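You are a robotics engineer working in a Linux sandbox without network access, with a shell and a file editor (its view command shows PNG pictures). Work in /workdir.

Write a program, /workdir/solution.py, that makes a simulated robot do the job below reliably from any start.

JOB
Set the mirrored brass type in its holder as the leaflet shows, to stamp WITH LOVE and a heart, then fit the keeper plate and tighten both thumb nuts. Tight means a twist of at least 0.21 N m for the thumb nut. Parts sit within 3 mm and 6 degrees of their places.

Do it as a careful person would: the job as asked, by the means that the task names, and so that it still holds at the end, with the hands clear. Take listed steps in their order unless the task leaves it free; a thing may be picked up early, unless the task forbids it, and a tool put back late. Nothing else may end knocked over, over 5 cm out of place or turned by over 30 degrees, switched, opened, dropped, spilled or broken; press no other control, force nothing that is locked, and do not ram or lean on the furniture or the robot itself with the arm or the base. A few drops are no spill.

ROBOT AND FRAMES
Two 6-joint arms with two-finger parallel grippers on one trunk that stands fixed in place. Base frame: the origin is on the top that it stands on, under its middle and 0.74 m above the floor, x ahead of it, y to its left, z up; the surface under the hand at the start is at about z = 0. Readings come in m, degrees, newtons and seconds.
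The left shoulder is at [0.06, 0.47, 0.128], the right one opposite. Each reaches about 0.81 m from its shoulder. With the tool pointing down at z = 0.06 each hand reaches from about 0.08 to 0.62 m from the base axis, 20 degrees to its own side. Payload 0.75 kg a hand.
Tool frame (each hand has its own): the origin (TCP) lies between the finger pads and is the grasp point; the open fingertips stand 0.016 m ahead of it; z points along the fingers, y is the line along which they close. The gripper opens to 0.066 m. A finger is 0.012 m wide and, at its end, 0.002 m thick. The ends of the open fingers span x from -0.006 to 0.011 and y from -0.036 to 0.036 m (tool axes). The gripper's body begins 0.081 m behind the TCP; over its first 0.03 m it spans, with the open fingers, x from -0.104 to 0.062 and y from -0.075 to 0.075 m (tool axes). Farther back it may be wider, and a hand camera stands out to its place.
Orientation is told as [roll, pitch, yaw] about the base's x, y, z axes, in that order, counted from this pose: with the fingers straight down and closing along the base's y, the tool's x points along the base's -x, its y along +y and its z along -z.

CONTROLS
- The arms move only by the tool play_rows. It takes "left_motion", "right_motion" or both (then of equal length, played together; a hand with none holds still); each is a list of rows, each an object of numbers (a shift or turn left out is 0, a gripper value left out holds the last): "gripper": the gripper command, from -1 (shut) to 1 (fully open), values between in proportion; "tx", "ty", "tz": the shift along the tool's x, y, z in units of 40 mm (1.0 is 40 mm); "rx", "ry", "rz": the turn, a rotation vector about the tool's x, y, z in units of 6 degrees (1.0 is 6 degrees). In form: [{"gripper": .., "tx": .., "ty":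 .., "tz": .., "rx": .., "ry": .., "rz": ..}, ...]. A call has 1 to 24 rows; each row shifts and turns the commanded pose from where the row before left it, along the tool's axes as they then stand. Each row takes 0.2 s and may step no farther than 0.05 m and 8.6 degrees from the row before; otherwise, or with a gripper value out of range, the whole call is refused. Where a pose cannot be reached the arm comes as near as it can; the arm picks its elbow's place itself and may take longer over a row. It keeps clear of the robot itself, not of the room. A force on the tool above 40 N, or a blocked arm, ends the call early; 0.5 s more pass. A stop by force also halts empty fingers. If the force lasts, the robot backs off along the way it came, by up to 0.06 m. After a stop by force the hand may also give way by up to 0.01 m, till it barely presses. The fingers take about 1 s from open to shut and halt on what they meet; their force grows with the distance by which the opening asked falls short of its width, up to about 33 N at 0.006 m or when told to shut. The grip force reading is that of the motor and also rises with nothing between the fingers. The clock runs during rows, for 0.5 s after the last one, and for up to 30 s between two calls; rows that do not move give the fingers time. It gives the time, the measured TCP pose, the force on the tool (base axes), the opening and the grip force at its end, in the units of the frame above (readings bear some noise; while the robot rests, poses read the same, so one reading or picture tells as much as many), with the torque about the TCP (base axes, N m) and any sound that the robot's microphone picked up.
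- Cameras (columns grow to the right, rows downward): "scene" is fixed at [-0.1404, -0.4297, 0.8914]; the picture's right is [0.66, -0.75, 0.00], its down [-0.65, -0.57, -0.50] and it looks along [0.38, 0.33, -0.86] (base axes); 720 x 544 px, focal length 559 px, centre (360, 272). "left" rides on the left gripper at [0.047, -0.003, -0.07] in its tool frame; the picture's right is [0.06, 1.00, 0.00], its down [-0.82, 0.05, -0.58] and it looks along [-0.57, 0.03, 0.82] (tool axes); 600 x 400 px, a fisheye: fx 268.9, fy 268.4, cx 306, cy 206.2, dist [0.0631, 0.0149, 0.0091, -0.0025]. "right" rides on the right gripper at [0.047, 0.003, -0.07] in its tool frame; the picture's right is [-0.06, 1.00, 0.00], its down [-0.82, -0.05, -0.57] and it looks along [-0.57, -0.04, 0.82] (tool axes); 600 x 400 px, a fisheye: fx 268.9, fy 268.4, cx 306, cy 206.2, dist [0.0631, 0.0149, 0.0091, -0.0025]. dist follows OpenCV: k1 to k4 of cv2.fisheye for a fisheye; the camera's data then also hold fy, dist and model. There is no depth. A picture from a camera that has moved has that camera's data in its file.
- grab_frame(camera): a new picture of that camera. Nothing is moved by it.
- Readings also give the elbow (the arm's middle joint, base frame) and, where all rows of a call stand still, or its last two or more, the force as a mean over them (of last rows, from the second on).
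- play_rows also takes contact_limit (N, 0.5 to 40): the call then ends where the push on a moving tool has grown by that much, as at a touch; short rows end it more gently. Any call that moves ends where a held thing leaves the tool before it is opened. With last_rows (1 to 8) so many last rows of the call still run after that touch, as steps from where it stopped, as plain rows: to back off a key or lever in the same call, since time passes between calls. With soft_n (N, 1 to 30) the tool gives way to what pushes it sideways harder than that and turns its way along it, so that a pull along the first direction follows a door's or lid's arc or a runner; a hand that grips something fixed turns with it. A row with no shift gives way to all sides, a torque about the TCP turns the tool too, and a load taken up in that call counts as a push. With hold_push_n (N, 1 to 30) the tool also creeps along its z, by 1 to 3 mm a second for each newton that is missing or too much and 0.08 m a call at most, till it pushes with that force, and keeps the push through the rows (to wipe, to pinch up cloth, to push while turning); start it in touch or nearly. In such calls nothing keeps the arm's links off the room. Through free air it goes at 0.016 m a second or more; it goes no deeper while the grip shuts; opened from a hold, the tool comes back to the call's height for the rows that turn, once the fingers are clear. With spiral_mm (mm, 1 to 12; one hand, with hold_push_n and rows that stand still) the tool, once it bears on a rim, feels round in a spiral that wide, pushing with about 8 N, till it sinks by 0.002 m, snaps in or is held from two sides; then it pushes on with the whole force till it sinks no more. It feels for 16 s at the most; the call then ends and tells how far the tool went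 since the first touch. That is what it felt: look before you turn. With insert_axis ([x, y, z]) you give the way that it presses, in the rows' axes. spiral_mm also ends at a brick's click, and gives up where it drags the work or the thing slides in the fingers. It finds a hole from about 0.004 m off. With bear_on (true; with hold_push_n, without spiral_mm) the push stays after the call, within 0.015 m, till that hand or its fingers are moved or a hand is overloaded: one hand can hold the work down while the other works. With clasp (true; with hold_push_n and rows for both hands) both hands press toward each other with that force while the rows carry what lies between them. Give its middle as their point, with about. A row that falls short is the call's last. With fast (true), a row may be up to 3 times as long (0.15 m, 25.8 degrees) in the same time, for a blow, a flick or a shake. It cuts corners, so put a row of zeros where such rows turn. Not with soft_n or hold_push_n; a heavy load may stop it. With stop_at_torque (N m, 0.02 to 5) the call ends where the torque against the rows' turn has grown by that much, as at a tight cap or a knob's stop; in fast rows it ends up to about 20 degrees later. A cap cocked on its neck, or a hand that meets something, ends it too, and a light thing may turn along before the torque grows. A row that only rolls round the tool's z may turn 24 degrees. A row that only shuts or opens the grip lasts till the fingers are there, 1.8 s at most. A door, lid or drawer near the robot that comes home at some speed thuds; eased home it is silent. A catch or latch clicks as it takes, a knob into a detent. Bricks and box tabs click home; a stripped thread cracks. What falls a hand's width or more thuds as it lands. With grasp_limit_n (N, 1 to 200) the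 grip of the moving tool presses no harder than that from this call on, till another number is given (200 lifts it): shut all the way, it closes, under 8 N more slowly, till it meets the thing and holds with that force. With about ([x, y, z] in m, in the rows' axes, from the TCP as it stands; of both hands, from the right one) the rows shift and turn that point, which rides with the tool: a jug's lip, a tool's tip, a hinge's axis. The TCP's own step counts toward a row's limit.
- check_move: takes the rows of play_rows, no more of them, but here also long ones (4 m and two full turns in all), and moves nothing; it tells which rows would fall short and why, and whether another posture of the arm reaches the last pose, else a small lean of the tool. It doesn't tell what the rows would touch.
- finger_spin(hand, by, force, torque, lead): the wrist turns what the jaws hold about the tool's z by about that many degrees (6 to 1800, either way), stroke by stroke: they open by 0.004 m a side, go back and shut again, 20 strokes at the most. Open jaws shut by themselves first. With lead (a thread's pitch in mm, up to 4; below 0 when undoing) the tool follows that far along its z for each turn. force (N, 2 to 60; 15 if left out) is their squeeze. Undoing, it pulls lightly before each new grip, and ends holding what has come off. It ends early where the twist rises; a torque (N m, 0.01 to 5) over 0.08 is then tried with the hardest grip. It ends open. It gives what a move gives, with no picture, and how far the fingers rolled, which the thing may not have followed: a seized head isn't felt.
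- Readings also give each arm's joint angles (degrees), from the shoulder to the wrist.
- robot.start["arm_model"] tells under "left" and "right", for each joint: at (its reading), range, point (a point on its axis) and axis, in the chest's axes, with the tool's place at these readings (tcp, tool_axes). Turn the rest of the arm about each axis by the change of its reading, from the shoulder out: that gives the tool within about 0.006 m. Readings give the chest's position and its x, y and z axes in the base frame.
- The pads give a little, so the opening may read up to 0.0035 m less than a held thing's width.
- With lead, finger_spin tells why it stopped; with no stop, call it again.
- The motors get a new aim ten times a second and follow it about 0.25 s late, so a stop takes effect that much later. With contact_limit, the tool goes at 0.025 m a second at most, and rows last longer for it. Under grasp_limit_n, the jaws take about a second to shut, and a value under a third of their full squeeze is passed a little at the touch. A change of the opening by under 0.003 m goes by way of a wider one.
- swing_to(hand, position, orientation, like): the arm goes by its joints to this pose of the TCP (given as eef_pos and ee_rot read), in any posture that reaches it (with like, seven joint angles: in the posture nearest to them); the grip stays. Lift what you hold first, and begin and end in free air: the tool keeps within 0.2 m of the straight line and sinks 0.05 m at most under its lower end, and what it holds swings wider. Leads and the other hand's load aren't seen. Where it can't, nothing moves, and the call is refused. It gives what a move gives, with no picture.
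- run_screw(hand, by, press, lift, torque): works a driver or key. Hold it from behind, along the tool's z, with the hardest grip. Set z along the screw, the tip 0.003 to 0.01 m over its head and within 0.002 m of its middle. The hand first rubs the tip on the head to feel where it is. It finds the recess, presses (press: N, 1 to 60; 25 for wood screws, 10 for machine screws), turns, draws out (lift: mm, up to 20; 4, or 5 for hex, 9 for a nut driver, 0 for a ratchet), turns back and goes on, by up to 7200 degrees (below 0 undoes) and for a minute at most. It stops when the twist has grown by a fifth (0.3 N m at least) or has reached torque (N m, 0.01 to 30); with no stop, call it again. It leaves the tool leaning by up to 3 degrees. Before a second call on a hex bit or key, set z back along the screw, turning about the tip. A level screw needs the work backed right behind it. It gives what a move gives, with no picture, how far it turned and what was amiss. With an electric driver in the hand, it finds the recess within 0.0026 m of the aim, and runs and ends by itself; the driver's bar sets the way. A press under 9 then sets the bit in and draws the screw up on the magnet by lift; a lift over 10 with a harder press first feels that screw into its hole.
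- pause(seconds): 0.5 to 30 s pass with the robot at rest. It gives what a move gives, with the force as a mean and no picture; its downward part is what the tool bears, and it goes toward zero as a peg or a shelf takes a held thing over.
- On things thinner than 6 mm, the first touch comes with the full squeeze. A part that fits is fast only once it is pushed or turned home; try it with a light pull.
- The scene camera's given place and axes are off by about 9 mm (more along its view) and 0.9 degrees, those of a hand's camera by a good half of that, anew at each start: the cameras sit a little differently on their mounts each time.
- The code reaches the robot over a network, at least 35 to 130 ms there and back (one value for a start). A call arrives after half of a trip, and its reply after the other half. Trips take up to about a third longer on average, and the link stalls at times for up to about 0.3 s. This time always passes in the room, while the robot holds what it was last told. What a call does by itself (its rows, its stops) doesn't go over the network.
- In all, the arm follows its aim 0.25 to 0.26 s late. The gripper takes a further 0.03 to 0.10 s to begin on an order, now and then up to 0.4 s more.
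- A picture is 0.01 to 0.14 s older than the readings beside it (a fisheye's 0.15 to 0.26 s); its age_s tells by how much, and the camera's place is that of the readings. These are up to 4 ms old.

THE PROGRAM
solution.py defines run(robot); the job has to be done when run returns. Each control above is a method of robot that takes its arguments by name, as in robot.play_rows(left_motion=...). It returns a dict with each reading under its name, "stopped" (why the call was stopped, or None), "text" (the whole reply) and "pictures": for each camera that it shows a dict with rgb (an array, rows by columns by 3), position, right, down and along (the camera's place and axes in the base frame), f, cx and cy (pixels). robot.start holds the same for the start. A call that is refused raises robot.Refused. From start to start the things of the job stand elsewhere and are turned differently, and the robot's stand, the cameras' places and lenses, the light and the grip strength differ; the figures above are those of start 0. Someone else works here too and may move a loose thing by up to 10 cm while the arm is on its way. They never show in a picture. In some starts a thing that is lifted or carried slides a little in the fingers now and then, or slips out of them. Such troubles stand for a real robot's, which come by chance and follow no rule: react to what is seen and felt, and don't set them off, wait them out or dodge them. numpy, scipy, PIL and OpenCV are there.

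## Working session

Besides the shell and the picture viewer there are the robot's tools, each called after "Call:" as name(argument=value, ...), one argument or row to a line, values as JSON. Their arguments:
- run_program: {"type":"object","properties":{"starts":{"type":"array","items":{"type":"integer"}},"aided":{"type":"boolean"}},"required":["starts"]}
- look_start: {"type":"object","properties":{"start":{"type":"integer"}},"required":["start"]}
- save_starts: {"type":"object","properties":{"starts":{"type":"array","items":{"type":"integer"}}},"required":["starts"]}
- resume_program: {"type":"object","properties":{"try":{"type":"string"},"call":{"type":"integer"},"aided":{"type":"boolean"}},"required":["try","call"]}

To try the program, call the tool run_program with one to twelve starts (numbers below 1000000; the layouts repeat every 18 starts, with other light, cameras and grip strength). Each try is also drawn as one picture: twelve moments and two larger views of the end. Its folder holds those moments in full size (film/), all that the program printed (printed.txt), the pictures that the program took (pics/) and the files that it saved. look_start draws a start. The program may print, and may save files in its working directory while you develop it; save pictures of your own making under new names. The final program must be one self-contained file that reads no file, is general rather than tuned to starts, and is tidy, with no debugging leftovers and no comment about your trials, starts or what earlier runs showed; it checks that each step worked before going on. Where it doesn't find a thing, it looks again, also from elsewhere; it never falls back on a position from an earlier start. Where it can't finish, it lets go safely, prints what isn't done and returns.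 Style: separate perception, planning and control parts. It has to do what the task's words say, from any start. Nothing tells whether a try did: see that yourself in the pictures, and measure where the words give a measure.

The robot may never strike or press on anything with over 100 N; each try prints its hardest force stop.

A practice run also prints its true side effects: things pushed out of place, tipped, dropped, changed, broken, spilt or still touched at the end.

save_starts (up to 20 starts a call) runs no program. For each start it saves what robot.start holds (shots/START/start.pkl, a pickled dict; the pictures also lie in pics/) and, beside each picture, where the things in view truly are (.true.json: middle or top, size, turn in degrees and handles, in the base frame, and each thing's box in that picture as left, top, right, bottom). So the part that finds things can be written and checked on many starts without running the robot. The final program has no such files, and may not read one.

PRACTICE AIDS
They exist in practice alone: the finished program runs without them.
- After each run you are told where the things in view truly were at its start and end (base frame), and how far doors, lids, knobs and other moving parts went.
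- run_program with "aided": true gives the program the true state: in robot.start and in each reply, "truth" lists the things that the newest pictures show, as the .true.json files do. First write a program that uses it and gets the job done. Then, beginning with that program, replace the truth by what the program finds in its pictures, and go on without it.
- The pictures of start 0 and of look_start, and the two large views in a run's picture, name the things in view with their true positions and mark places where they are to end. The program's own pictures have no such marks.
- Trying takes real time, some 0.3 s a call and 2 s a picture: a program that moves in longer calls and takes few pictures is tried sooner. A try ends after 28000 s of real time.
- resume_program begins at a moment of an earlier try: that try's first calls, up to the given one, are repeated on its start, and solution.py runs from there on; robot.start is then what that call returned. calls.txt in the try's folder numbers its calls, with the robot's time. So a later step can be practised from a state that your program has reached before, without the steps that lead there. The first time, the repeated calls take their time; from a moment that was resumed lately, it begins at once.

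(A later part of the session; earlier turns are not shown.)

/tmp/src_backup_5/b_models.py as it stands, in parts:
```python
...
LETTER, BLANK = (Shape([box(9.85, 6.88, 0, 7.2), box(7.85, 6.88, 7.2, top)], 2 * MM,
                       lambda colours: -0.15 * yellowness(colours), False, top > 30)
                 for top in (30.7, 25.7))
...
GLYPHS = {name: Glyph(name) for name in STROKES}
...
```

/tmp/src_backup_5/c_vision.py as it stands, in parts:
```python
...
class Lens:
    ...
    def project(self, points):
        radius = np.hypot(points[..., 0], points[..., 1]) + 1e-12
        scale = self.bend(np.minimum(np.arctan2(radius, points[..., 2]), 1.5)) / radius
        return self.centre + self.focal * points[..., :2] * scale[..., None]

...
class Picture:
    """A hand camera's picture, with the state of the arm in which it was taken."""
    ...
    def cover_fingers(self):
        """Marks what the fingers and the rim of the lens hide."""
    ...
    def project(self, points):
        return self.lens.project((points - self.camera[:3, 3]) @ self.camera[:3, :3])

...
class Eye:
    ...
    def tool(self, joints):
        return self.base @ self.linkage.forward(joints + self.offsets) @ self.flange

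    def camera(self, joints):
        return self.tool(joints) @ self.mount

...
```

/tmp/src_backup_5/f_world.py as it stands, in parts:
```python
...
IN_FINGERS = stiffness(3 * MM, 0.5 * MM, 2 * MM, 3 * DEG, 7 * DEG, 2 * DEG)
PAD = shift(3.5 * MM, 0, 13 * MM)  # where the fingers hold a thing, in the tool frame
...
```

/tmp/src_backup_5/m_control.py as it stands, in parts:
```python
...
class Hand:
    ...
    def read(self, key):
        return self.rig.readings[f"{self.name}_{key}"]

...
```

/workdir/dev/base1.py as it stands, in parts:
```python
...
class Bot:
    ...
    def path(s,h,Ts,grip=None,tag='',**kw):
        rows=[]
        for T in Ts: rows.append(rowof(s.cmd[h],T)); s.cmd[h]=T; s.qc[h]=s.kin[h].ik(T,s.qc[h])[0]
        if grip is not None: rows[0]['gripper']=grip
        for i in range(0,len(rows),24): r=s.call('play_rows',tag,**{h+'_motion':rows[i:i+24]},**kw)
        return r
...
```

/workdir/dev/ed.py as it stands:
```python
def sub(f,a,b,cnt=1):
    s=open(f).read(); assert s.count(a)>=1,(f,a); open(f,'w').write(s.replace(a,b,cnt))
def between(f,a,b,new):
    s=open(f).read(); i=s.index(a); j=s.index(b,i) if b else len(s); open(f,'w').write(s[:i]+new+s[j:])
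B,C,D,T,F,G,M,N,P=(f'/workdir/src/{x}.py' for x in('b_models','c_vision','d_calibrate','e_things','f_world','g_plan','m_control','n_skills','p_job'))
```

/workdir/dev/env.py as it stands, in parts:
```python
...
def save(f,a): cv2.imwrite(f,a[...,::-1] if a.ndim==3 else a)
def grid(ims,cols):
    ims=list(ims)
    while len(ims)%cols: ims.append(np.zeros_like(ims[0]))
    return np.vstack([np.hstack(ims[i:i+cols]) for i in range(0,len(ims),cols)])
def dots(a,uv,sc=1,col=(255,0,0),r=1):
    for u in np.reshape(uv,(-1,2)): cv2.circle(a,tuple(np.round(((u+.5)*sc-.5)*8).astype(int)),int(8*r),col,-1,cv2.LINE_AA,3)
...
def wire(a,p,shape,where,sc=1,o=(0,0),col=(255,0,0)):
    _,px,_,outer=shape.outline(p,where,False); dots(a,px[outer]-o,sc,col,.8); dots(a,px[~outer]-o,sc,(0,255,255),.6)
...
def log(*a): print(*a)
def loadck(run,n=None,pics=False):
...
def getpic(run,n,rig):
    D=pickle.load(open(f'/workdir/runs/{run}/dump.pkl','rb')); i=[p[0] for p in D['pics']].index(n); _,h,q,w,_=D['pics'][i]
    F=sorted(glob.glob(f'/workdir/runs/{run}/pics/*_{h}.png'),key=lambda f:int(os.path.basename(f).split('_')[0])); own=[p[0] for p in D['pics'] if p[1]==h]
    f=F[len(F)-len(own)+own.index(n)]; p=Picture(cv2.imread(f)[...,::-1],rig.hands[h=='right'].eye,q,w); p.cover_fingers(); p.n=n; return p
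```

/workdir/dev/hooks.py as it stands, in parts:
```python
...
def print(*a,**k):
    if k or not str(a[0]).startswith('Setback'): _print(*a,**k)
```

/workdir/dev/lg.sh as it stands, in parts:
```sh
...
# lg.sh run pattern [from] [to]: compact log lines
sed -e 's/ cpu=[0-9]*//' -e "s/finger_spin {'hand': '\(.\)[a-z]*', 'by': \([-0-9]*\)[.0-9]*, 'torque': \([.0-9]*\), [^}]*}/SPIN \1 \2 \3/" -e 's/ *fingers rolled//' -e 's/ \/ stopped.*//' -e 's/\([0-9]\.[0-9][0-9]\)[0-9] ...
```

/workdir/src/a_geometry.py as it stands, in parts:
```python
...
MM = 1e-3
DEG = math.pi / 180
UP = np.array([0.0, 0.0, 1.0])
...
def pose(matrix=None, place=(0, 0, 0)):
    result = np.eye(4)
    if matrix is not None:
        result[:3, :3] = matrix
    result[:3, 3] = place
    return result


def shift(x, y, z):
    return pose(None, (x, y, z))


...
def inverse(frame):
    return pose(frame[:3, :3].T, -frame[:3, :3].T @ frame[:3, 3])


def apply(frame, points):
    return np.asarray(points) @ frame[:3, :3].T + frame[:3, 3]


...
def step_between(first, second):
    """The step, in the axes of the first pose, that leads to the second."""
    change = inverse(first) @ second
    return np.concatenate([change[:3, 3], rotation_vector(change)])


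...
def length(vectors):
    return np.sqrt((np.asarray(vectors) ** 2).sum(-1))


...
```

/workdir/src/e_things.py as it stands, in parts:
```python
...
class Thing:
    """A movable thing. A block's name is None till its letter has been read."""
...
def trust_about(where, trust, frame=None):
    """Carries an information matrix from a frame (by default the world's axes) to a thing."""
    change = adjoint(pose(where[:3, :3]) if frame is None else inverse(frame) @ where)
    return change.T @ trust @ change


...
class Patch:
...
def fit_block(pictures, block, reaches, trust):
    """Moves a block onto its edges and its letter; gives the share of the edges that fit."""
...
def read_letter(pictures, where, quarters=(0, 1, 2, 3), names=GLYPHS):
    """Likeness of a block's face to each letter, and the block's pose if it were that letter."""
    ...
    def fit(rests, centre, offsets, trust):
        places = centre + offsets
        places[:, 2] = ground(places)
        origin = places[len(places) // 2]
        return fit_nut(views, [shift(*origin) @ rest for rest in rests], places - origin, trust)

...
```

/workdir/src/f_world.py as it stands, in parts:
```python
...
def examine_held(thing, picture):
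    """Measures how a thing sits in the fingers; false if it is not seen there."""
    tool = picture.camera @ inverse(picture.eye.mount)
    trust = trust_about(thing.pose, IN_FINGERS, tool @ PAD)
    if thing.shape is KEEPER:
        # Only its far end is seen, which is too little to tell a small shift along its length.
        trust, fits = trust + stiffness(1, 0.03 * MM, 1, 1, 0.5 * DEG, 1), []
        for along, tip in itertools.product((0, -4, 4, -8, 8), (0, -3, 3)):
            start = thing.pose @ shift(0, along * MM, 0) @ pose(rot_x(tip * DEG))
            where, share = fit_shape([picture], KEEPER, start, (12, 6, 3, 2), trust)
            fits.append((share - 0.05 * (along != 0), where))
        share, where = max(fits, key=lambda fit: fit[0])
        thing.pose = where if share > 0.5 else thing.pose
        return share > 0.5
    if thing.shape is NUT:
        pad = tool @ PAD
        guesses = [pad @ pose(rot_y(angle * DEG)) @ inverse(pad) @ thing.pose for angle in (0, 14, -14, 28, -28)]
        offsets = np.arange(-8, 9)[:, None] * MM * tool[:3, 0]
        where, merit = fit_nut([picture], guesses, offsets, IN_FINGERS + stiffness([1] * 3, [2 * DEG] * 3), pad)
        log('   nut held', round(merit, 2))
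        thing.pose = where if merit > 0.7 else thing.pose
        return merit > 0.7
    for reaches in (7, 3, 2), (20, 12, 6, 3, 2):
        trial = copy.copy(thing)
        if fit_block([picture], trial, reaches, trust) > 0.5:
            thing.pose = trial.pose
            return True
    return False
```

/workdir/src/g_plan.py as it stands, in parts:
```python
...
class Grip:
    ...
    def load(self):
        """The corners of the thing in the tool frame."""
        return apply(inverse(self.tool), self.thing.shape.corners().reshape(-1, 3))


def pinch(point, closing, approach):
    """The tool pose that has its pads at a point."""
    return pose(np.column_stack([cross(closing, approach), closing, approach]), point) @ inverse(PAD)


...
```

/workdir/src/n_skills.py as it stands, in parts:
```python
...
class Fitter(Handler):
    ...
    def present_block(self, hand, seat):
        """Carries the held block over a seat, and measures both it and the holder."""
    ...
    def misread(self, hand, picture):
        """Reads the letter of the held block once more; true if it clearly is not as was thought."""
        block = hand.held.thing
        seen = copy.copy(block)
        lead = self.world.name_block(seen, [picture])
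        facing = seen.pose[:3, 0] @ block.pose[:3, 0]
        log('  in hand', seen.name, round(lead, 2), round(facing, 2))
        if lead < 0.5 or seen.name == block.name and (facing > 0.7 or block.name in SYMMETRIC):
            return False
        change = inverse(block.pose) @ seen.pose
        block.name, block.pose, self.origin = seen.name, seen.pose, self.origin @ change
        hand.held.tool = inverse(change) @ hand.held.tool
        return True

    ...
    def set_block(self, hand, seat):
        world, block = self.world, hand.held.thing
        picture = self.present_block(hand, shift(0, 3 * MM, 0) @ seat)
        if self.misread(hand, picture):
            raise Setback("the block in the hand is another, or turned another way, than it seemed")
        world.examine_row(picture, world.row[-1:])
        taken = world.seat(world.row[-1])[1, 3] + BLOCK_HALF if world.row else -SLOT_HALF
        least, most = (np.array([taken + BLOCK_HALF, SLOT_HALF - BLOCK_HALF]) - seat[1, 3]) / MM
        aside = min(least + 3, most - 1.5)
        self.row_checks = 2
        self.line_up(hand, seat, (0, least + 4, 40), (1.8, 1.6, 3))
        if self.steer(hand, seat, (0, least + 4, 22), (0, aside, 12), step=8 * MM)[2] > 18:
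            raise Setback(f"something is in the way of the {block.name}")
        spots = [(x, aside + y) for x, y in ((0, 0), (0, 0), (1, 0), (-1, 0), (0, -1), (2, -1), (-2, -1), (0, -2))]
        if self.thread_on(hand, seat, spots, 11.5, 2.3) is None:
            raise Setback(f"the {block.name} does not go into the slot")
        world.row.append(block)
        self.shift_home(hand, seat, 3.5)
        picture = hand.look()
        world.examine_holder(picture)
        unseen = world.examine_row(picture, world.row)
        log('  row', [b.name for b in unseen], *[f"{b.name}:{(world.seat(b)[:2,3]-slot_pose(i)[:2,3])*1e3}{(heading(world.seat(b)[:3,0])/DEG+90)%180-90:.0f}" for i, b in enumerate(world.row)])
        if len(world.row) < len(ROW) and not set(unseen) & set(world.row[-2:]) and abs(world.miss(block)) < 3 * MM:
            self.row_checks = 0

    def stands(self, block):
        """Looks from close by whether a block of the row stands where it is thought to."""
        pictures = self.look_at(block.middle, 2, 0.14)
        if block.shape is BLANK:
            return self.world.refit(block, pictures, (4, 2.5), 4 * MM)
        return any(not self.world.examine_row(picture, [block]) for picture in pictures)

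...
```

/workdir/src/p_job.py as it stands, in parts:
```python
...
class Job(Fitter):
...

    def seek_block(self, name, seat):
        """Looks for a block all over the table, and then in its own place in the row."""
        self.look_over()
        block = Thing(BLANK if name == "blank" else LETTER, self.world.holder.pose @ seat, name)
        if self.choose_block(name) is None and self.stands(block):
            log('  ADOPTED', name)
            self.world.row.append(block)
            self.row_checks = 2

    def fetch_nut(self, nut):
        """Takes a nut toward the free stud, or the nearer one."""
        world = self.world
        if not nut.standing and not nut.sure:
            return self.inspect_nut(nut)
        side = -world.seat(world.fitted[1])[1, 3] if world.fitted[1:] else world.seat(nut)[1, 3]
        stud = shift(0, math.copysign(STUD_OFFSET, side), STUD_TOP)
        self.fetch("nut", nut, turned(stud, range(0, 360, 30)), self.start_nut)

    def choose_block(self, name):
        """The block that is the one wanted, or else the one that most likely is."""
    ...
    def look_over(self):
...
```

View /tmp/m.png

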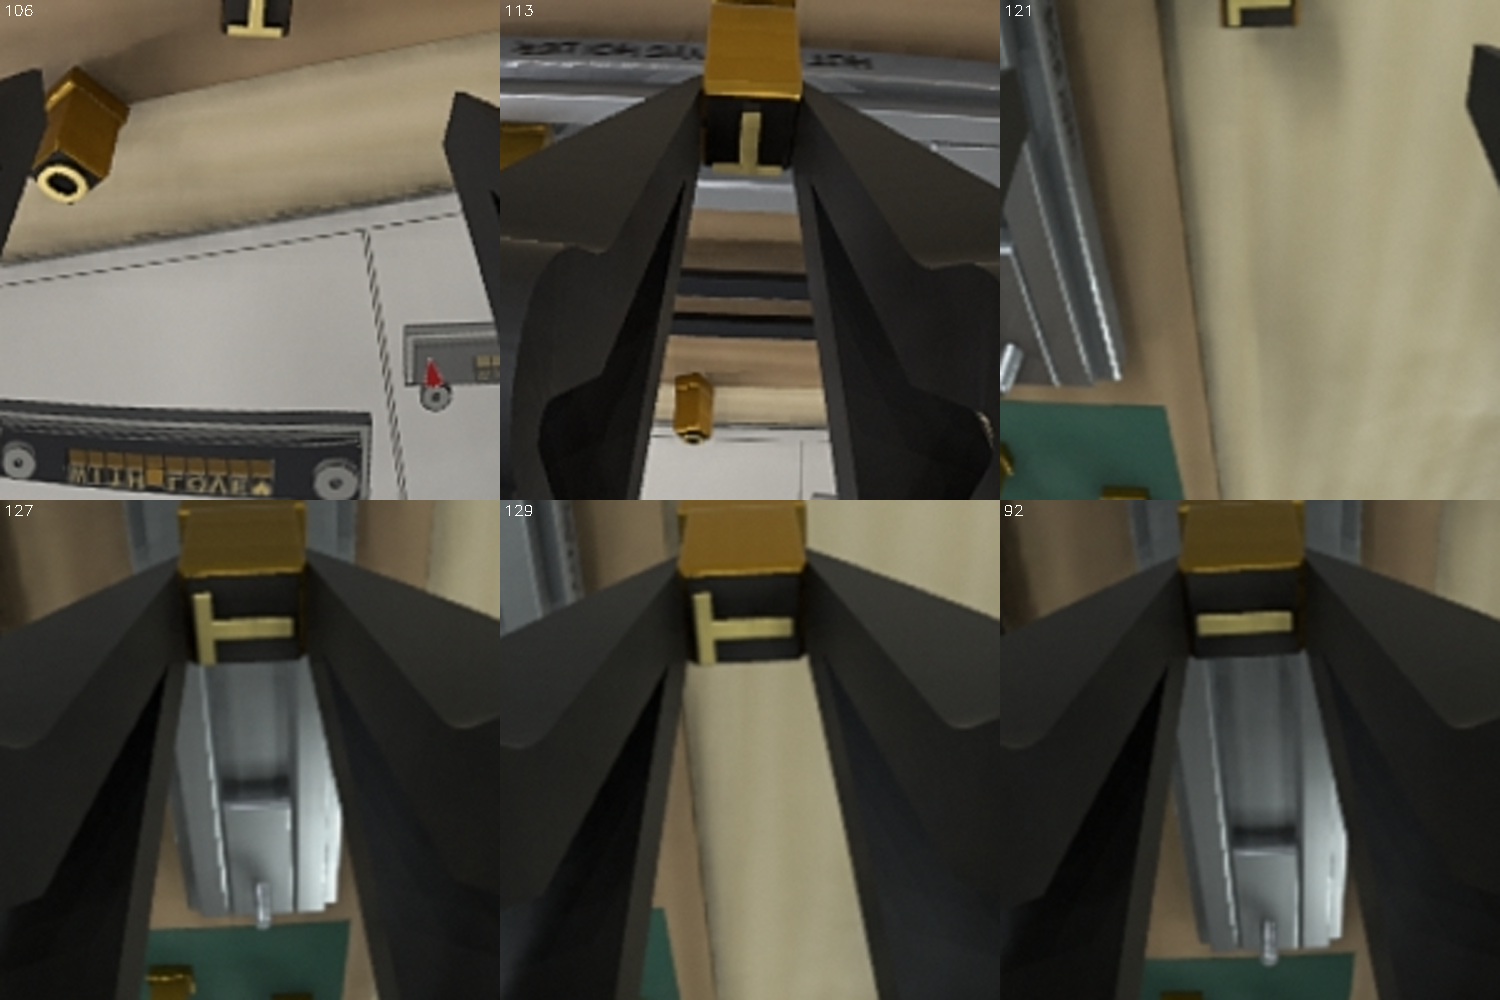

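```bash
cd /workdir; cat > /tmp/t1.py <<'E'
exec(open('/workdir/dev/env.py').read())
run='034_start102'; rig,w=loadck(run,127); h=rig.hands[1]; th=h.held.thing; print(th.name)
p=getpic(run,127,rig); tool=p.camera@inverse(p.eye.mount)
th.pose=tool@inverse(h.held.tool)
print('in tool',step_between(tool,th.pose)/([MM]*3+[DEG]*3)); print(inverse(tool)@th.pose)
r=read_letter([p],th.pose); print({k:round(v[0],2) for k,v in r.items()})
ims=[]
def show(where,name):
    im=cv2.resize(p.rgb[100:240,240:380],None,fx=5,fy=5,interpolation=cv2.INTER_CUBIC); wire(im,p,LETTER,where,5,(240,100)); dots(im,p.project(apply(where,GLYPHS[name].points))-(240,100),5,(0,255,0),1); ims.append(im)
show(th.pose,'L'); show(r['T'][1],'T')
save('/tmp/m.png',grid(ims,2))
E
python3 /tmp/t1.py; grep -h "in hand" runs/03[124]*/log.txt | awk '{print $(NF-1)}' | sort -n | awk '{a[NR]=$1} END{print NR, a[1],a[int(NR*.01)],a[int(NR*.05)],a[int(NR*.25)],a[int(NR*.5)]}'; grep -B3 "is another" runs/0[23]*/log.txt | grep "in hand" | cut -c1-120
```

```text
L
in tool [   2.65    0.09   37.38  123.75  123.89    6.79]
[[-0.00  0.99  0.11  0.00]
 [ 1.00  0.00 -0.00  0.00]
 [-0.00  0.11 -0.99  0.04]
 [ 0.00  0.00  0.00  1.00]]
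{'W': 0.26, 'I': 0.24, 'T': 0.36, 'H': 0.52, 'L': 0.78, 'O': 0.44, 'V': 0.36, 'E': 0.4, 'heart': 0.35, 'S': 0.38, 'N': 0.4, 'A': 0.32}
375 0.19 0.37 0.51 0.61 0.72
runs/034_start102/log.txt-[127 t=225 cpu=25]   in hand L 0.51 -1.0
```

View /tmp/m.png

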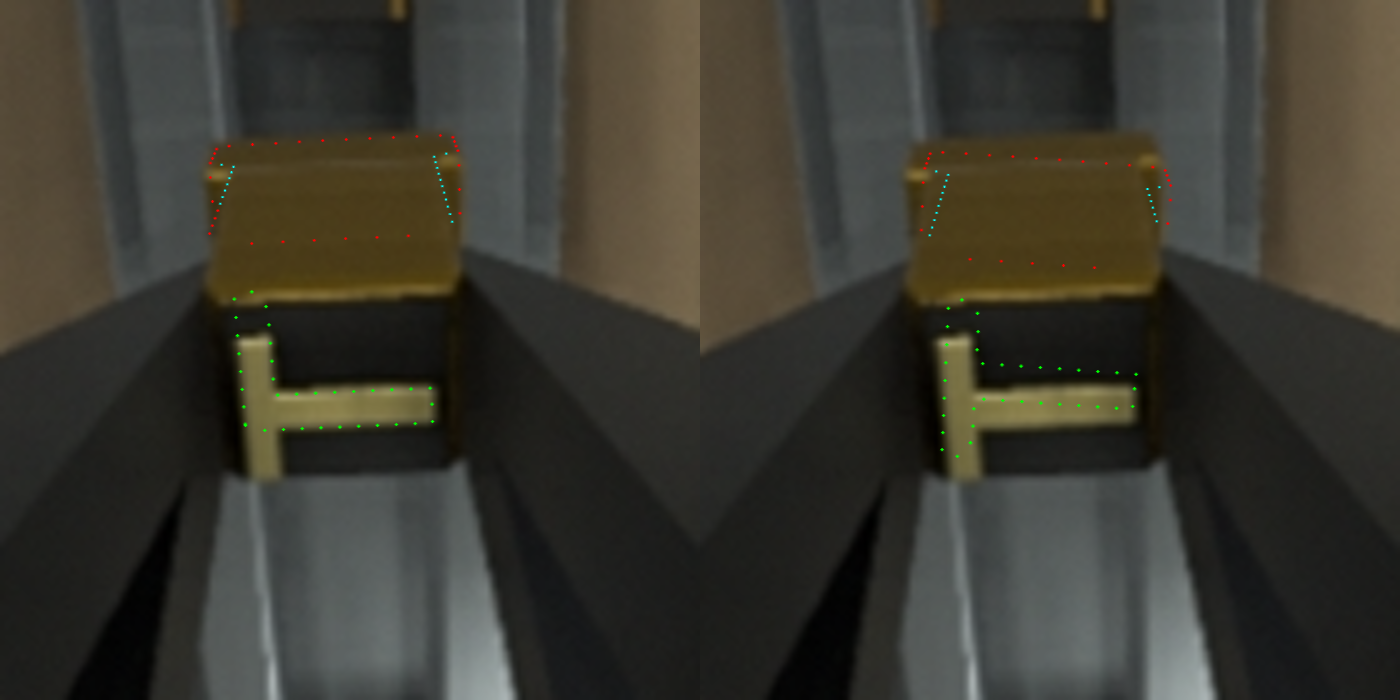

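```bash
cd /workdir; cat > dev/hb1.py <<'E'
# collect in-hand pictures of blocks (square grips)
exec(open('/workdir/dev/env.py').read())
import re
out=[]
for d in sorted(glob.glob('/workdir/runs/03[24]_start*')):
    run=os.path.basename(d); L=open(d+'/log.txt').read().split('\n')
    rig,w=loadck(run,47)
    for i,l in enumerate(L):
        m=re.match(r'\[(\d+) .*in hand (\S+) (\S+)',l)
        if m and (len(out)%2==0 or True):
            n=int(m[1]); hl=[x for x in L[:i] if ' held ' in x][-1]
            dl=np.array([float(x) for x in hl[hl.rindex('[')+1:hl.rindex(']')].split()])
            p=getpic(run,n,rig); p.rgb=p.rgb.copy()
            out.append(dict(run=run,n=n,name='T' if (run,n)==('034_start102',127) else m[2],d=dl,jpg=cv2.imencode('.png',p.rgb[60:280,200:420])[1],eye=p.eye,q=p.joints,w=p.opening,light=p.light))
print(len(out)); D=np.array([o['d'] for o in out]); print(D.std(0),np.abs(D).max(0))
for o in out:
    if abs(o['d'][4])>3 or abs(o['d'][0])>2.5 or abs(o['d'][2])>2.5: print(o['run'],o['n'],o['name'],o['d'])
pickle.dump(out,open('/tmp/held.pkl','wb'))
E
time python3 dev/hb1.py 2>&1 | tail -40
```

```text
255
[ 0.80  0.14  0.78  0.42  1.30  0.42] [ 2.83  0.61  2.83  2.12  8.33  1.66]
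032_start77 346 heart [ 1.71 -0.01  0.58  0.16 -6.84  0.16]
032_start79 94 I [-0.58 -0.03  1.98 -0.10  4.23 -0.22]
032_start79 158 blank [ 2.83  0.22 -0.53  0.65 -4.88  0.13]
032_start79 174 L [ 1.90 -0.06  1.57 -0.11 -4.51  0.01]
032_start81 73 I [ 0.32 -0.13  2.63 -0.28  0.46 -0.59]
034_start102 127 T [-1.88  0.07  0.92  0.23  6.50 -0.07]
034_start91 239 E [ 2.51 -0.08 -0.56  0.04 -1.76  0.24]
034_start92 200 blank [ 1.37 -0.24  0.13 -0.66 -3.28 -0.06]
034_start92 299 E [ 2.45 -0.06  0.41 -0.32 -3.81  0.15]
034_start93 61 W [ 1.72  0.27  2.83  0.45 -0.09  0.41]
034_start93 130 blank [ 2.55  0.04  0.46 -0.14 -8.33 -0.65]
034_start93 159 L [-1.26  0.08  2.42  0.26  6.47  0.04]
034_start95 328 E [ 1.74 -0.03 -0.92  0.18 -3.52  0.75]
real	0m5.593s
user	0m4.932s
sys	0m0.502s
```

```bash
cd /workdir; cat > dev/hb2.py <<'E'
exec(open('/workdir/dev/env.py').read())
O=pickle.load(open('/tmp/held.pkl','rb'))
def pic(o):
    rgb=np.zeros((400,600,3),np.uint8); rgb[60:280,200:420]=cv2.imdecode(o['jpg'],1); p=Picture(rgb,o['eye'],o['q'],o['w']); p.light=o['light']; p.cover_fingers(); return p
def nominal(o,p,sign):
    sh=BLANK if o['name']=='blank' else LETTER
    tool=p.camera@inverse(p.eye.mount); g=pinch(UP*(sh.height-7*MM),np.array([sign,0,0.]),-UP)
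    return tool,Thing(sh,tool@inverse(g),o['name'])
def multi(th,p,tool,xs=(0,-3,3),reaches=((7,3,2),)):
    trust=trust_about(th.pose,IN_FINGERS,tool@PAD); R=[]
    for x in xs:
        for r in reaches:
            t=copy.copy(th); t.pose=shift(*x*MM*tool[:3,0])@th.pose; R.append((fit_block([p],t,r,trust),t.pose,x))
    return R
if __name__=='__main__':
  for o in O:
    if not(abs(o['d'][4])>3 or abs(o['d'][0])>2.5 or abs(o['d'][2])>2.5): continue
    p=pic(o); best=None
    for sign in 1,-1:
        tool,th=nominal(o,p,sign); R=multi(th,p,tool,(0,-2,2,-4,4),((7,3,2),(20,12,6,3,2)))
        if best is None or max(r[0] for r in R)>max(r[0] for r in best[0]): best=R,th,tool
    R,th,tool=best; print(o['run'],o['n'],o['name'],'logged',o['d'][[0,2,4]])
    print('    ',*[f"{r[0]:.2f}:{(step_between(inverse(th.pose)@tool,inverse(r[1])@tool)/([MM]*3+[DEG]*3))[[0,2,4]].round(1).tolist()}" for r in R[::2]+R[1:2]])
E
time python3 dev/hb2.py 2>&1 | tail -40
```

```text
032_start77 346 heart logged [ 1.71  0.58 -6.84]
     0.72:[1.0, -0.7, 0.3] 0.70:[1.1, -0.9, 0.3] 0.25:[-2.6, -0.6, 0.2] 0.23:[4.2, -0.7, -3.0] 0.31:[-4.2, -0.0, 2.4] 0.50:[1.2, -0.6, -6.5]
032_start79 94 I logged [-0.58  1.98  4.23]
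     0.98:[-0.3, 1.1, 0.6] 0.98:[-0.2, 1.0, 0.5] 0.53:[-3.2, 1.0, 6.0] 0.61:[-0.7, 2.6, 6.1] 0.16:[-3.0, -0.3, -2.4] 0.98:[-0.2, 1.1, 0.5]
032_start79 158 blank logged [ 2.83 -0.53 -4.88]
     0.93:[0.7, 0.1, -0.5] 0.93:[0.8, -0.0, -0.7] 0.69:[1.3, -0.4, -3.0] 0.52:[4.0, 2.5, -2.4] 0.17:[-3.8, -0.1, -1.1] 0.93:[0.7, 0.0, -0.5]
032_start79 174 L logged [ 1.90  1.57 -4.51]
     0.65:[1.2, 0.3, -2.1] 0.72:[1.2, 0.1, 1.1] 0.26:[-2.3, 0.6, 1.8] 0.59:[2.4, 1.0, -1.4] 0.37:[-3.1, 0.8, 3.0] 0.68:[0.9, 0.8, -4.2]
032_start81 73 I logged [ 0.32  2.63  0.46]
     0.96:[-1.4, 1.1, 0.6] 0.98:[-1.4, 1.0, 0.6] 1.00:[-1.5, 1.2, 0.6] 0.48:[4.7, 1.0, -2.2] 0.98:[-1.5, 1.1, 0.7] 1.00:[-1.4, 1.0, 0.6]
034_start102 127 T logged [-1.88  0.92  6.50]
     0.91:[-0.7, 1.1, 0.7] 0.91:[-0.6, 0.9, 0.6] 0.94:[-0.9, 1.4, 0.9] 0.48:[2.7, 0.4, -4.8] 0.24:[-4.2, 0.5, -3.2] 0.92:[-0.7, 1.0, 0.7]
034_start91 239 E logged [ 2.51 -0.56 -1.76]
     0.66:[2.0, -0.5, -1.8] 0.69:[2.2, -1.0, -1.9] 0.78:[0.3, -0.3, 0.8] 0.55:[2.0, -1.1, 3.2] 0.27:[-3.0, -0.7, -5.5] 0.68:[2.2, -0.7, -2.1]
034_start92 200 blank logged [ 1.37  0.13 -3.28]
     0.79:[-0.1, 0.3, 0.4] 0.79:[0.0, 0.2, 0.3] 0.71:[1.1, 0.1, -5.8] 0.54:[3.3, 1.8, 0.1] 0.45:[-4.5, 0.8, 5.6] 0.68:[1.0, 0.1, -5.7]
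034_start92 299 E logged [ 2.45  0.41 -3.81]
     0.84:[2.0, -1.2, -3.7] 0.88:[1.6, -1.2, -0.2] 0.48:[-1.4, -0.1, 1.3] 0.54:[1.9, -1.1, 5.5] 0.22:[-4.6, -0.1, -2.7] 0.84:[2.0, -1.2, -3.7]
034_start93 61 W logged [ 1.72  2.83 -0.09]
     0.68:[0.2, 2.1, 0.1] 0.67:[0.3, 1.8, -0.0] 0.37:[-3.8, 2.1, 7.4] 0.67:[0.3, 1.9, -0.0] 0.33:[-5.0, 1.0, -5.4] 0.68:[0.2, 2.0, 0.0]
034_start93 130 blank logged [ 2.55  0.46 -8.33]
     0.68:[-1.4, -0.1, 2.1] 0.50:[3.1, -0.1, 0.5] 0.68:[0.8, -0.9, -8.1] 0.57:[4.4, -1.3, -0.8] 0.36:[-3.7, 0.5, 0.4] 0.68:[-1.4, -0.1, 2.1]
034_start93 159 L logged [-1.26  2.42  6.47]
     0.94:[0.5, 1.6, 1.3] 0.94:[0.6, 1.4, 1.2] 0.16:[-3.7, 0.5, -1.3] 0.94:[0.6, 1.3, 1.1] 0.16:[-5.0, -0.2, -3.4] 0.94:[0.5, 1.6, 1.3]
034_start95 328 E logged [ 1.74 -0.92 -3.52]
     0.87:[1.9, -2.5, -1.2] 0.83:[2.0, -2.6, -1.4] 0.84:[1.8, -2.2, -3.2] 0.61:[1.6, -2.0, 5.0] 0.39:[-3.9, -0.1, 5.0] 0.79:[2.0, -2.4, -3.4]
real	0m3.046s
user	0m3.002s
sys	0m0.047s
```

```bash
cd /workdir; cat > /tmp/t2.py <<'E'
__name__='x'
exec(open('/workdir/dev/hb2.py').read())
ims=[]
for key in [('034_start93',130),('034_start91',239),('034_start92',299),('032_start79',174),('034_start95',328),('034_start92',200),('032_start77',346),('034_start93',61)]:
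    o=next(o for o in O if (o['run'],o['n'])==key); p=pic(o); R=[]
    for sign in 1,-1:
        tool,th=nominal(o,p,sign); R+=multi(th,p,tool,(0,-2,2))
    s,where,_=max(R,key=lambda r:r[0])
    im=cv2.resize(p.rgb[100:225,250:360],None,fx=3.5,fy=3.5,interpolation=cv2.INTER_CUBIC); wire(im,p,th.shape,where,3.5,(250,100))
    if o['name'] in GLYPHS: dots(im,p.project(apply(where,GLYPHS[o['name']].points))-(250,100),3.5,(0,255,0),.7)
    cv2.putText(im,f'{key} {s:.2f}',(3,15),0,.5,(255,255,255)); ims.append(im)
save('/tmp/m.png',grid(ims,4))
E
python3 /tmp/t2.py
```

```text
(no output)
```

View /tmp/m.png

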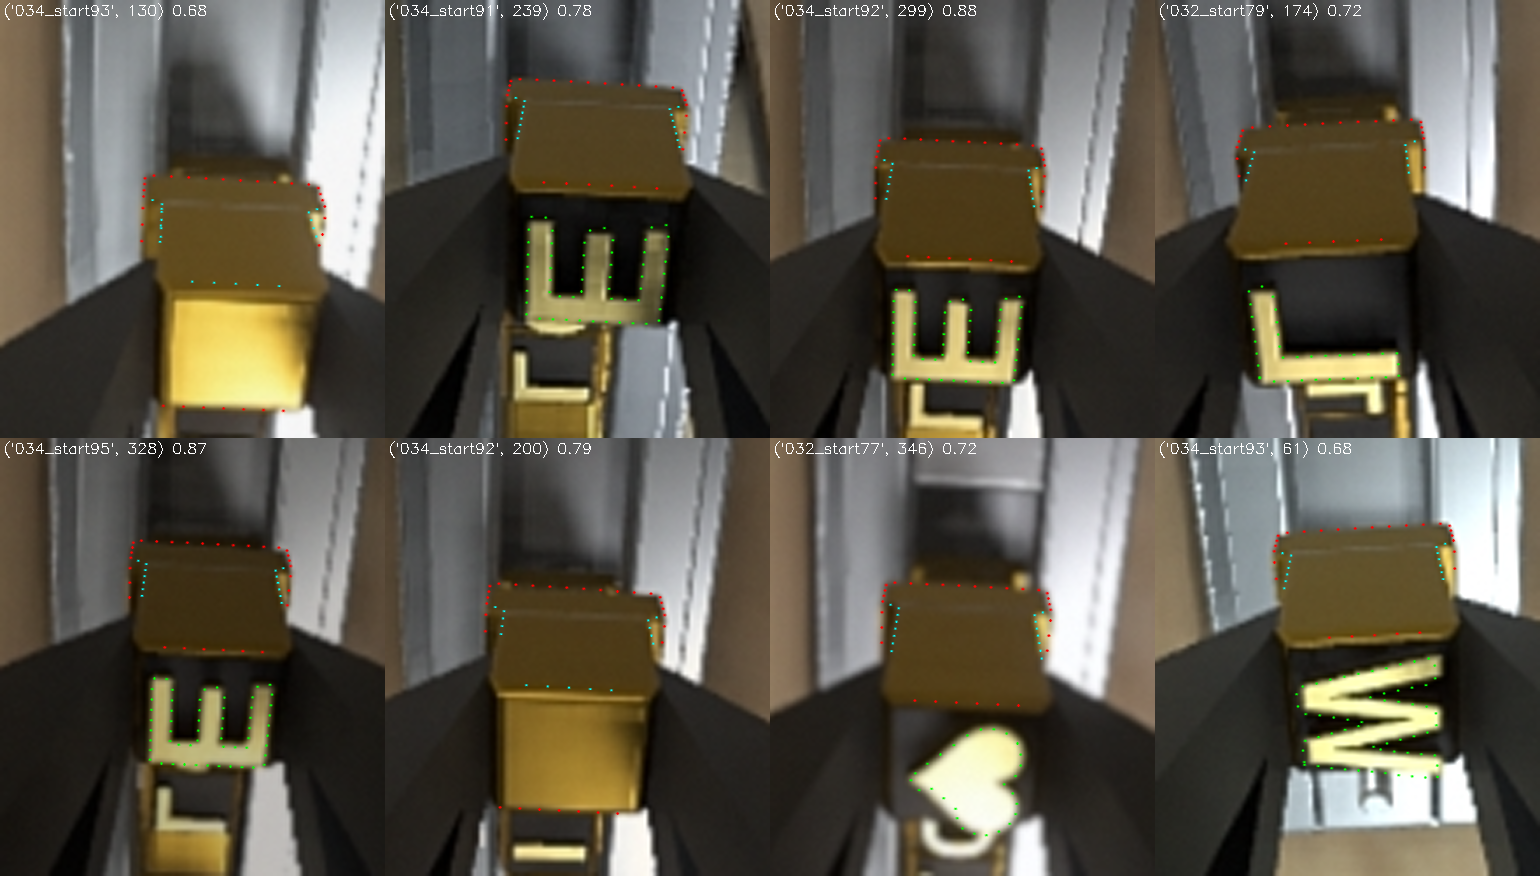

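```bash
cd /workdir; cat > dev/hb3.py <<'E'
__name__='x'
exec(open('/workdir/dev/hb2.py').read())
rng=np.random.default_rng(0)
def rel(a,b,tool): return step_between(inverse(a)@tool,inverse(b)@tool)/([MM]*3+[DEG]*3)
def new(th,p,tool,xs,k=0.01):
    trust=trust_about(th.pose,IN_FINGERS,tool@PAD); R=[]
    for x,r in [(x,(7,3,2)) for x in xs]+[(0,(20,12,6,3,2))]:
        t=copy.copy(th); t.pose=shift(*x*MM*tool[:3,0])@th.pose; s=fit_block([p],t,r,trust)
        R.append((s-k*length(step_between(th.pose,t.pose)[3:])/DEG,s,t.pose))
    return max(R,key=lambda r:r[0])
def old(th,p,tool):
    trust=trust_about(th.pose,IN_FINGERS,tool@PAD)
    for r in (7,3,2),(20,12,6,3,2):
        t=copy.copy(th); s=fit_block([p],t,r,trust)
        if s>.5: break
    return s,s,t.pose
E={k:[] for k in('old','3','5','5b')}; REF=[]; t0=time.time()
for o in O:
    p=pic(o); c=[]
    for sign in 1,-1:
        tool,th=nominal(o,p,sign); c.append((new(th,p,tool,(0,-1,1,-2,2)),th))
    (sc,s,ref),th=max(c,key=lambda c:c[0][0]); d=rel(th.pose,ref,tool); REF.append([*d,s])
    if abs(d[4])>2.5 or s<.6: print('ref',o['run'],o['n'],o['name'],d,round(s,2))
    # start: upright, shifted
    for _ in range(2):
        t=copy.copy(th); e=rng.normal(0,(1.6,0,1.2)); t.pose=shift(*tool[:3,:3]@(e*MM))@shift(*(ref[:3,3]+ref[:3,2]*.02-th.pose[:3,3]-th.pose[:3,2]*.02))@th.pose
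        for k,r in (('old',old(t,p,tool)),('3',new(t,p,tool,(0,-2.5,2.5))),('5',new(t,p,tool,(0,-1.5,1.5,-3,3))),('5b',new(t,p,tool,(0,-1.5,1.5,-3,3),.02))):
            E[k].append([*(tool[:3,:3].T@(r[2][:3,3]-ref[:3,3])/MM),rel(ref,r[2],tool)[4],r[1]])
print(np.mean(REF,0),np.std(REF,0),time.time()-t0)
for k,v in E.items():
    v=np.array(v); print(k,'rms',np.sqrt((v[:,:4]**2).mean(0)),'foot>1.2mm',(np.abs(v[:,0])>1.2).sum(),'tip>3',(np.abs(v[:,3])>3).sum(),'share<.5',(v[:,4]<.5).sum(),len(v))
E
time python3 dev/hb3.py 2>&1 | tail -30
```

```text
ref 032_start75 190 L [-0.08 -0.04 -0.58 -0.33 -2.58 -0.41] 0.64
ref 032_start79 865 V [-2.45  0.35  0.77  0.71  5.88 -0.02] 0.85
ref 032_start80 103 H [ 0.18 -0.12 -0.43 -0.05 -0.32 -0.36] 0.58
ref 034_start104 225 heart [-2.09  0.04  2.38 -1.00  0.72 -0.58] 0.54
ref 034_start105 335 heart [-0.08  0.25 -0.28  0.59  0.49  0.19] 0.58
ref 034_start107 167 L [-0.79 -0.10  1.88 -1.48 -3.63 -0.61] 0.74
ref 034_start97 152 blank [-1.05 -0.32 -0.62 -1.38  8.79  0.30] 0.96
ref 034_start97 182 L [-0.12 -0.27 -0.96 -0.58 -3.70  1.25] 0.8
[-0.12 -0.01 -0.19 -0.07  0.39 -0.12  0.85] [ 1.07  0.15  0.94  0.42  0.94  0.42  0.10] 110.41118121147156
old rms [ 0.65  0.09  0.62  1.54] foot>1.2mm 24 tip>3 27 share<.5 2 510
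3 rms [ 0.47  0.08  0.55  1.04] foot>1.2mm 9 tip>3 13 share<.5 1 510
5 rms [ 0.37  0.07  0.53  0.78] foot>1.2mm 7 tip>3 8 share<.5 0 510
5b rms [ 0.44  0.07  0.54  0.90] foot>1.2mm 9 tip>3 10 share<.5 0 510
real	1m50.692s
user	1m50.618s
sys	0m0.040s
```

```bash
cd /workdir; sed -i "s/for key in \[.*/for key in [('034_start97',152),('034_start97',182),('034_start107',167),('032_start79',865),('032_start75',190),('034_start104',225),('034_start105',335),('032_start80',103)]:/; s/(0,-2,2)/(0,-1,1,-2,2)/" /tmp/t2.py; python3 /tmp/t2.py
```

```text
(no output)
```

View /tmp/m.png

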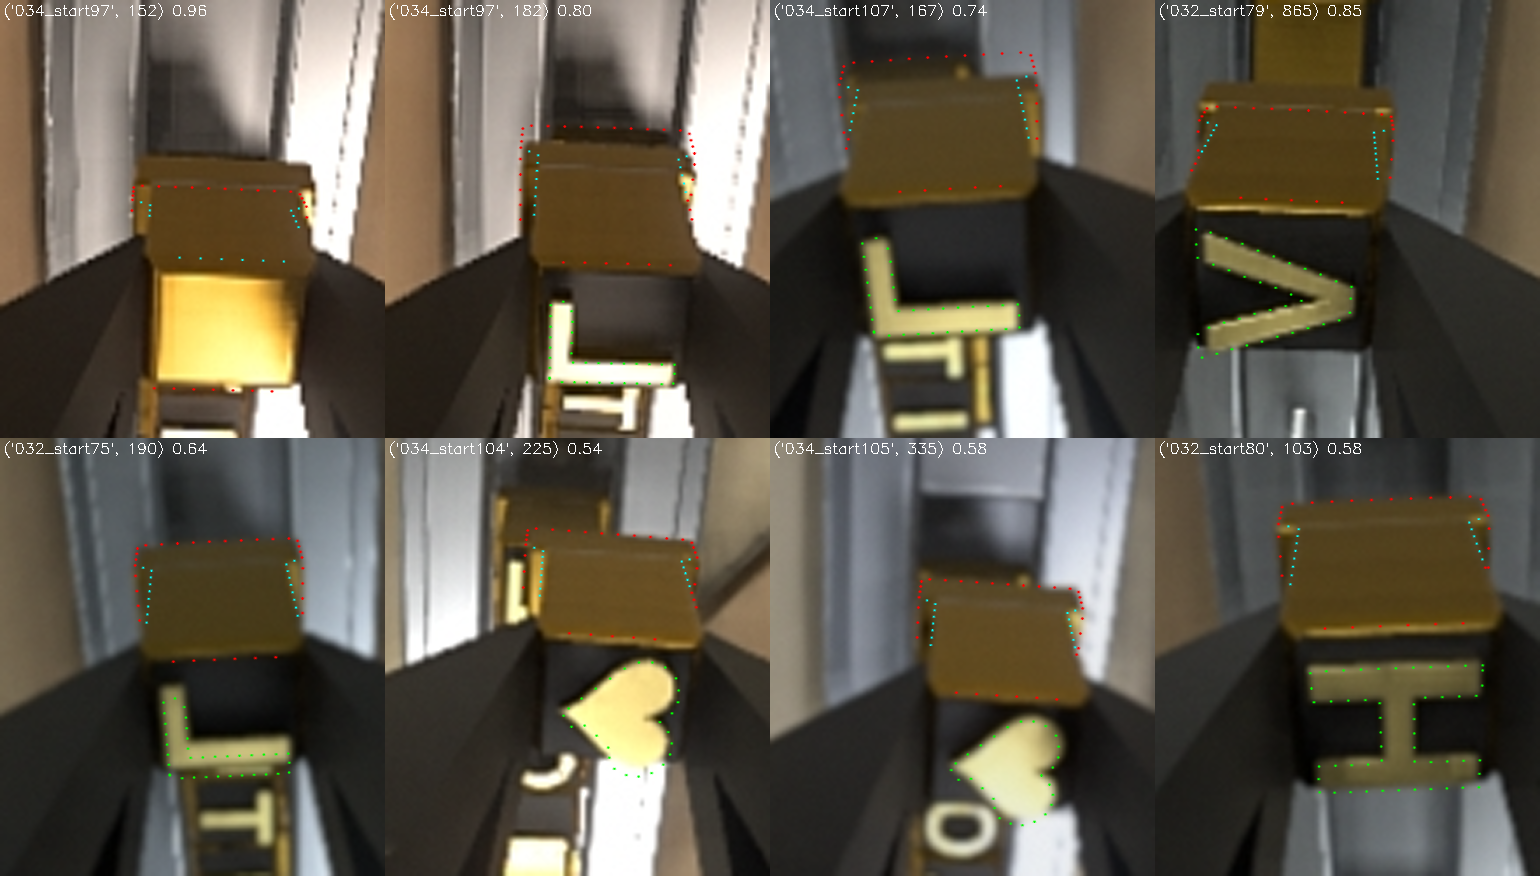

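```bash
cd /workdir; cat > dev/hb3.py <<'E'
__name__='x'
exec(open('/workdir/dev/hb2.py').read())
rng=np.random.default_rng(0)
def rel(a,b,tool): return step_between(inverse(a)@tool,inverse(b)@tool)/([MM]*3+[DEG]*3)
def allfits(th,p,tool,xs):
    trust=trust_about(th.pose,IN_FINGERS,tool@PAD); R=[]
    for x,r in [(x,(7,3,2)) for x in xs]+[(0,(20,12,6,3,2))]:
        t=copy.copy(th); t.pose=shift(*x*MM*tool[:3,0])@th.pose; s=fit_block([p],t,r,trust)
        R.append((s,length(step_between(th.pose,t.pose)[3:])/DEG,t.pose))
    return R
pick=lambda R,k: max(R,key=lambda r:(r[0]>.5,r[0]-k*r[1]))
E={}; REF=[]
for o in O:
    p=pic(o); c=[]
    for sign in 1,-1:
        tool,th=nominal(o,p,sign); c.append((pick(allfits(th,p,tool,(0,-1,1,-2,2)),.06),th))
    (s,tip,ref),th=max(c,key=lambda c:c[0][0]-.06*c[0][1]); d=rel(th.pose,ref,tool); REF.append([*d,s])
    if abs(d[4])>2.5 or s<.55: print('ref',o['run'],o['n'],o['name'],d,round(s,2))
    for _ in range(2):
        t=copy.copy(th); e=rng.normal(0,(1.6,0,1.2)); t.pose=shift(*tool[:3,:3]@(e*MM))@shift(*(ref[:3,3]+ref[:3,2]*.02-th.pose[:3,3]-th.pose[:3,2]*.02))@th.pose
        R=allfits(t,p,tool,(0,-1.5,1.5,-3,3))
        for k,r in [('old',R[0] if R[0][0]>.5 else R[-1])]+[(k,pick(R,k)) for k in(.01,.03,.06,.1)]:
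            E.setdefault(k,[]).append([*(tool[:3,:3].T@(r[2][:3,3]-ref[:3,3])/MM),rel(ref,r[2],tool)[4],r[0]])
print(np.mean(REF,0),np.std(REF,0))
for k,v in E.items():
    v=np.array(v); print(k,'rms',np.sqrt((v[:,:4]**2).mean(0)),'foot>1.2mm',(np.abs(v[:,0])>1.2).sum(),'tip>3',(np.abs(v[:,3])>3).sum(),'share<.5',(v[:,4]<.5).sum(),len(v))
E
time python3 dev/hb3.py 2>&1 | tail -30
```

```text
ref 034_start104 225 heart [-0.84  0.33  0.50  0.55 -0.41 -0.07] 0.53
[-0.10 -0.01 -0.22 -0.05  0.37 -0.10  0.84] [ 1.06  0.14  0.92  0.40  0.52  0.39  0.10]
old rms [ 0.56  0.10  0.63  1.40] foot>1.2mm 22 tip>3 24 share<.5 4 510
0.01 rms [ 0.37  0.09  0.54  0.66] foot>1.2mm 10 tip>3 9 share<.5 1 510
0.03 rms [ 0.28  0.08  0.53  0.48] foot>1.2mm 5 tip>3 5 share<.5 1 510
0.06 rms [ 0.23  0.07  0.55  0.41] foot>1.2mm 3 tip>3 2 share<.5 1 510
0.1 rms [ 0.21  0.06  0.53  0.39] foot>1.2mm 1 tip>3 1 share<.5 1 510
real	0m58.291s
user	0m58.220s
sys	0m0.061s
```

```bash
cd /workdir; python3 - <<'E'
exec(open('dev/ed.py').read())
between(F,'''    for reaches in (7, 3, 2), (20, 12, 6, 3, 2):
''',None,'''    # Brass behind a block may lead a fit astray, so that the block seems tipped.
    fits = []
    for along, reaches in [(x, (7, 3, 2)) for x in (0, -1.5, 1.5, -3, 3)] + [(0, (20, 12, 6, 3, 2))]:
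        trial = Thing(thing.shape, shift(*along * MM * tool[:3, 0]) @ thing.pose, thing.name)
        share = fit_block([picture], trial, reaches, trust)
        if share > 0.5:
            fits.append((share - 0.06 * length(step_between(thing.pose, trial.pose)[3:]) / DEG, trial.pose))
    thing.pose = max(fits, key=lambda fit: fit[0], default=(0, thing.pose))[1]
    return bool(fits)
''')
sub(N,'self.present_block(hand, shift(0, 3 * MM, 0) @ seat)','self.present_block(hand, shift(0, 8 * MM, 0) @ seat)')
sub(N,'''        block.name, block.pose, self.origin = seen.name, seen.pose, self.origin @ change
''','''        block.name, block.pose, block.sure, self.origin = seen.name, seen.pose, False, self.origin @ change
''')
between(P,'''    def seek_block(''','''    def fetch_nut(''','''    def seek_block(self, name, seat):
        """Looks for a block all over the table, in its own place in the row, and among those taken for others."""
        self.look_over()
        if self.choose_block(name):
            return
        block = Thing(BLANK if name == "blank" else LETTER, self.world.holder.pose @ seat, name)
        if self.stands(block):
            log('  ADOPTED', name)
            self.world.row.append(block)
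            self.row_checks = 2
        else:
            for other in self.world.blocks:
                other.sure = False

''')
E
for d in runs/034_*; do echo "== $d"; grep -h "SETBACK\|POPPED\|PUSHED\|could not\|read closely\|held False" $d/log.txt | sed 's/ cpu=[0-9]*//' | cut -c1-130 | head -12; done
```

```text
== runs/034_start102
[83 t=148] read closely T
[127 t=225] SETBACK the block in the hand is another, or turned another way, than it seemed
== runs/034_start104
== runs/034_start105
[243 t=398] SETBACK the right arm was stopped: stopped in row 8 (right hand): the held thing left the tool; the commanded pose is 
[243 t=398] SETBACK the L has slipped out
== runs/034_start107
[54 t=98] SETBACK the left arm was stopped: stopped in row 11 (left hand): the held thing left the tool; the commanded pose is now
[54 t=98] SETBACK the W has slipped out
[73 t=130] read closely W
[202 t=333] SETBACK the right arm was stopped: stopped in row 8 (right hand): the held thing left the tool; the commanded pose is 
[202 t=333] SETBACK the V has slipped out
[276 t=458] SETBACK the left arm was stopped: stopped in row 8 (left hand): the held thing left the tool; the commanded pose is no
[276 t=458] SETBACK the heart has slipped out
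== runs/034_start90
[241 t=398]   PUSHED? [-1.09 -8.33  0.28  0.05 -0.   -0.45] 0.734375 0.6931818181818182
== runs/034_start91
[53 t=97] SETBACK the W has slipped out
[67 t=125] SETBACK the left arm was stopped: stopped in row 8 (left hand): the held thing left the tool; the commanded pose is now
[67 t=125] SETBACK the block has slipped out
== runs/034_start92
[81 t=138] SETBACK the right hand does not get down to the block
[146 t=248] SETBACK the left hand does not get down to the block
== runs/034_start93
[53 t=94] read closely W
[223 t=382] SETBACK the left hand does not get down to the block
[229 t=393] SETBACK the left hand does not get down to the block
[248 t=428] SETBACK the block has slipped out
[274 t=479] SETBACK the block is not where it was
[371 t=650] SETBACK the left arm was stopped: stopped in row 8 (left hand): the held thing left the tool; the commanded pose is no
[371 t=650] SETBACK the nut has slipped out
== runs/034_start94
[238 t=381] SETBACK the right arm was stopped: stopped in row 10 (right hand): the held thing left the tool; the commanded pose is
[238 t=381] SETBACK the E has slipped out
== runs/034_start95
[53 t=92] SETBACK the block is not between the fingers
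[84 t=154] SETBACK the left hand does not get down to the block
[90 t=164] SETBACK the left hand does not get down to the block
== runs/034_start97
[73 t=126] read closely I
== runs/034_start98
[72 t=122] SETBACK the right arm was stopped: stopped in row 8 (right hand): the held thing left the tool; the commanded pose is n
[72 t=122] SETBACK the I has slipped out
[298 t=473] SETBACK the keeper does not go over the row and the studs
```

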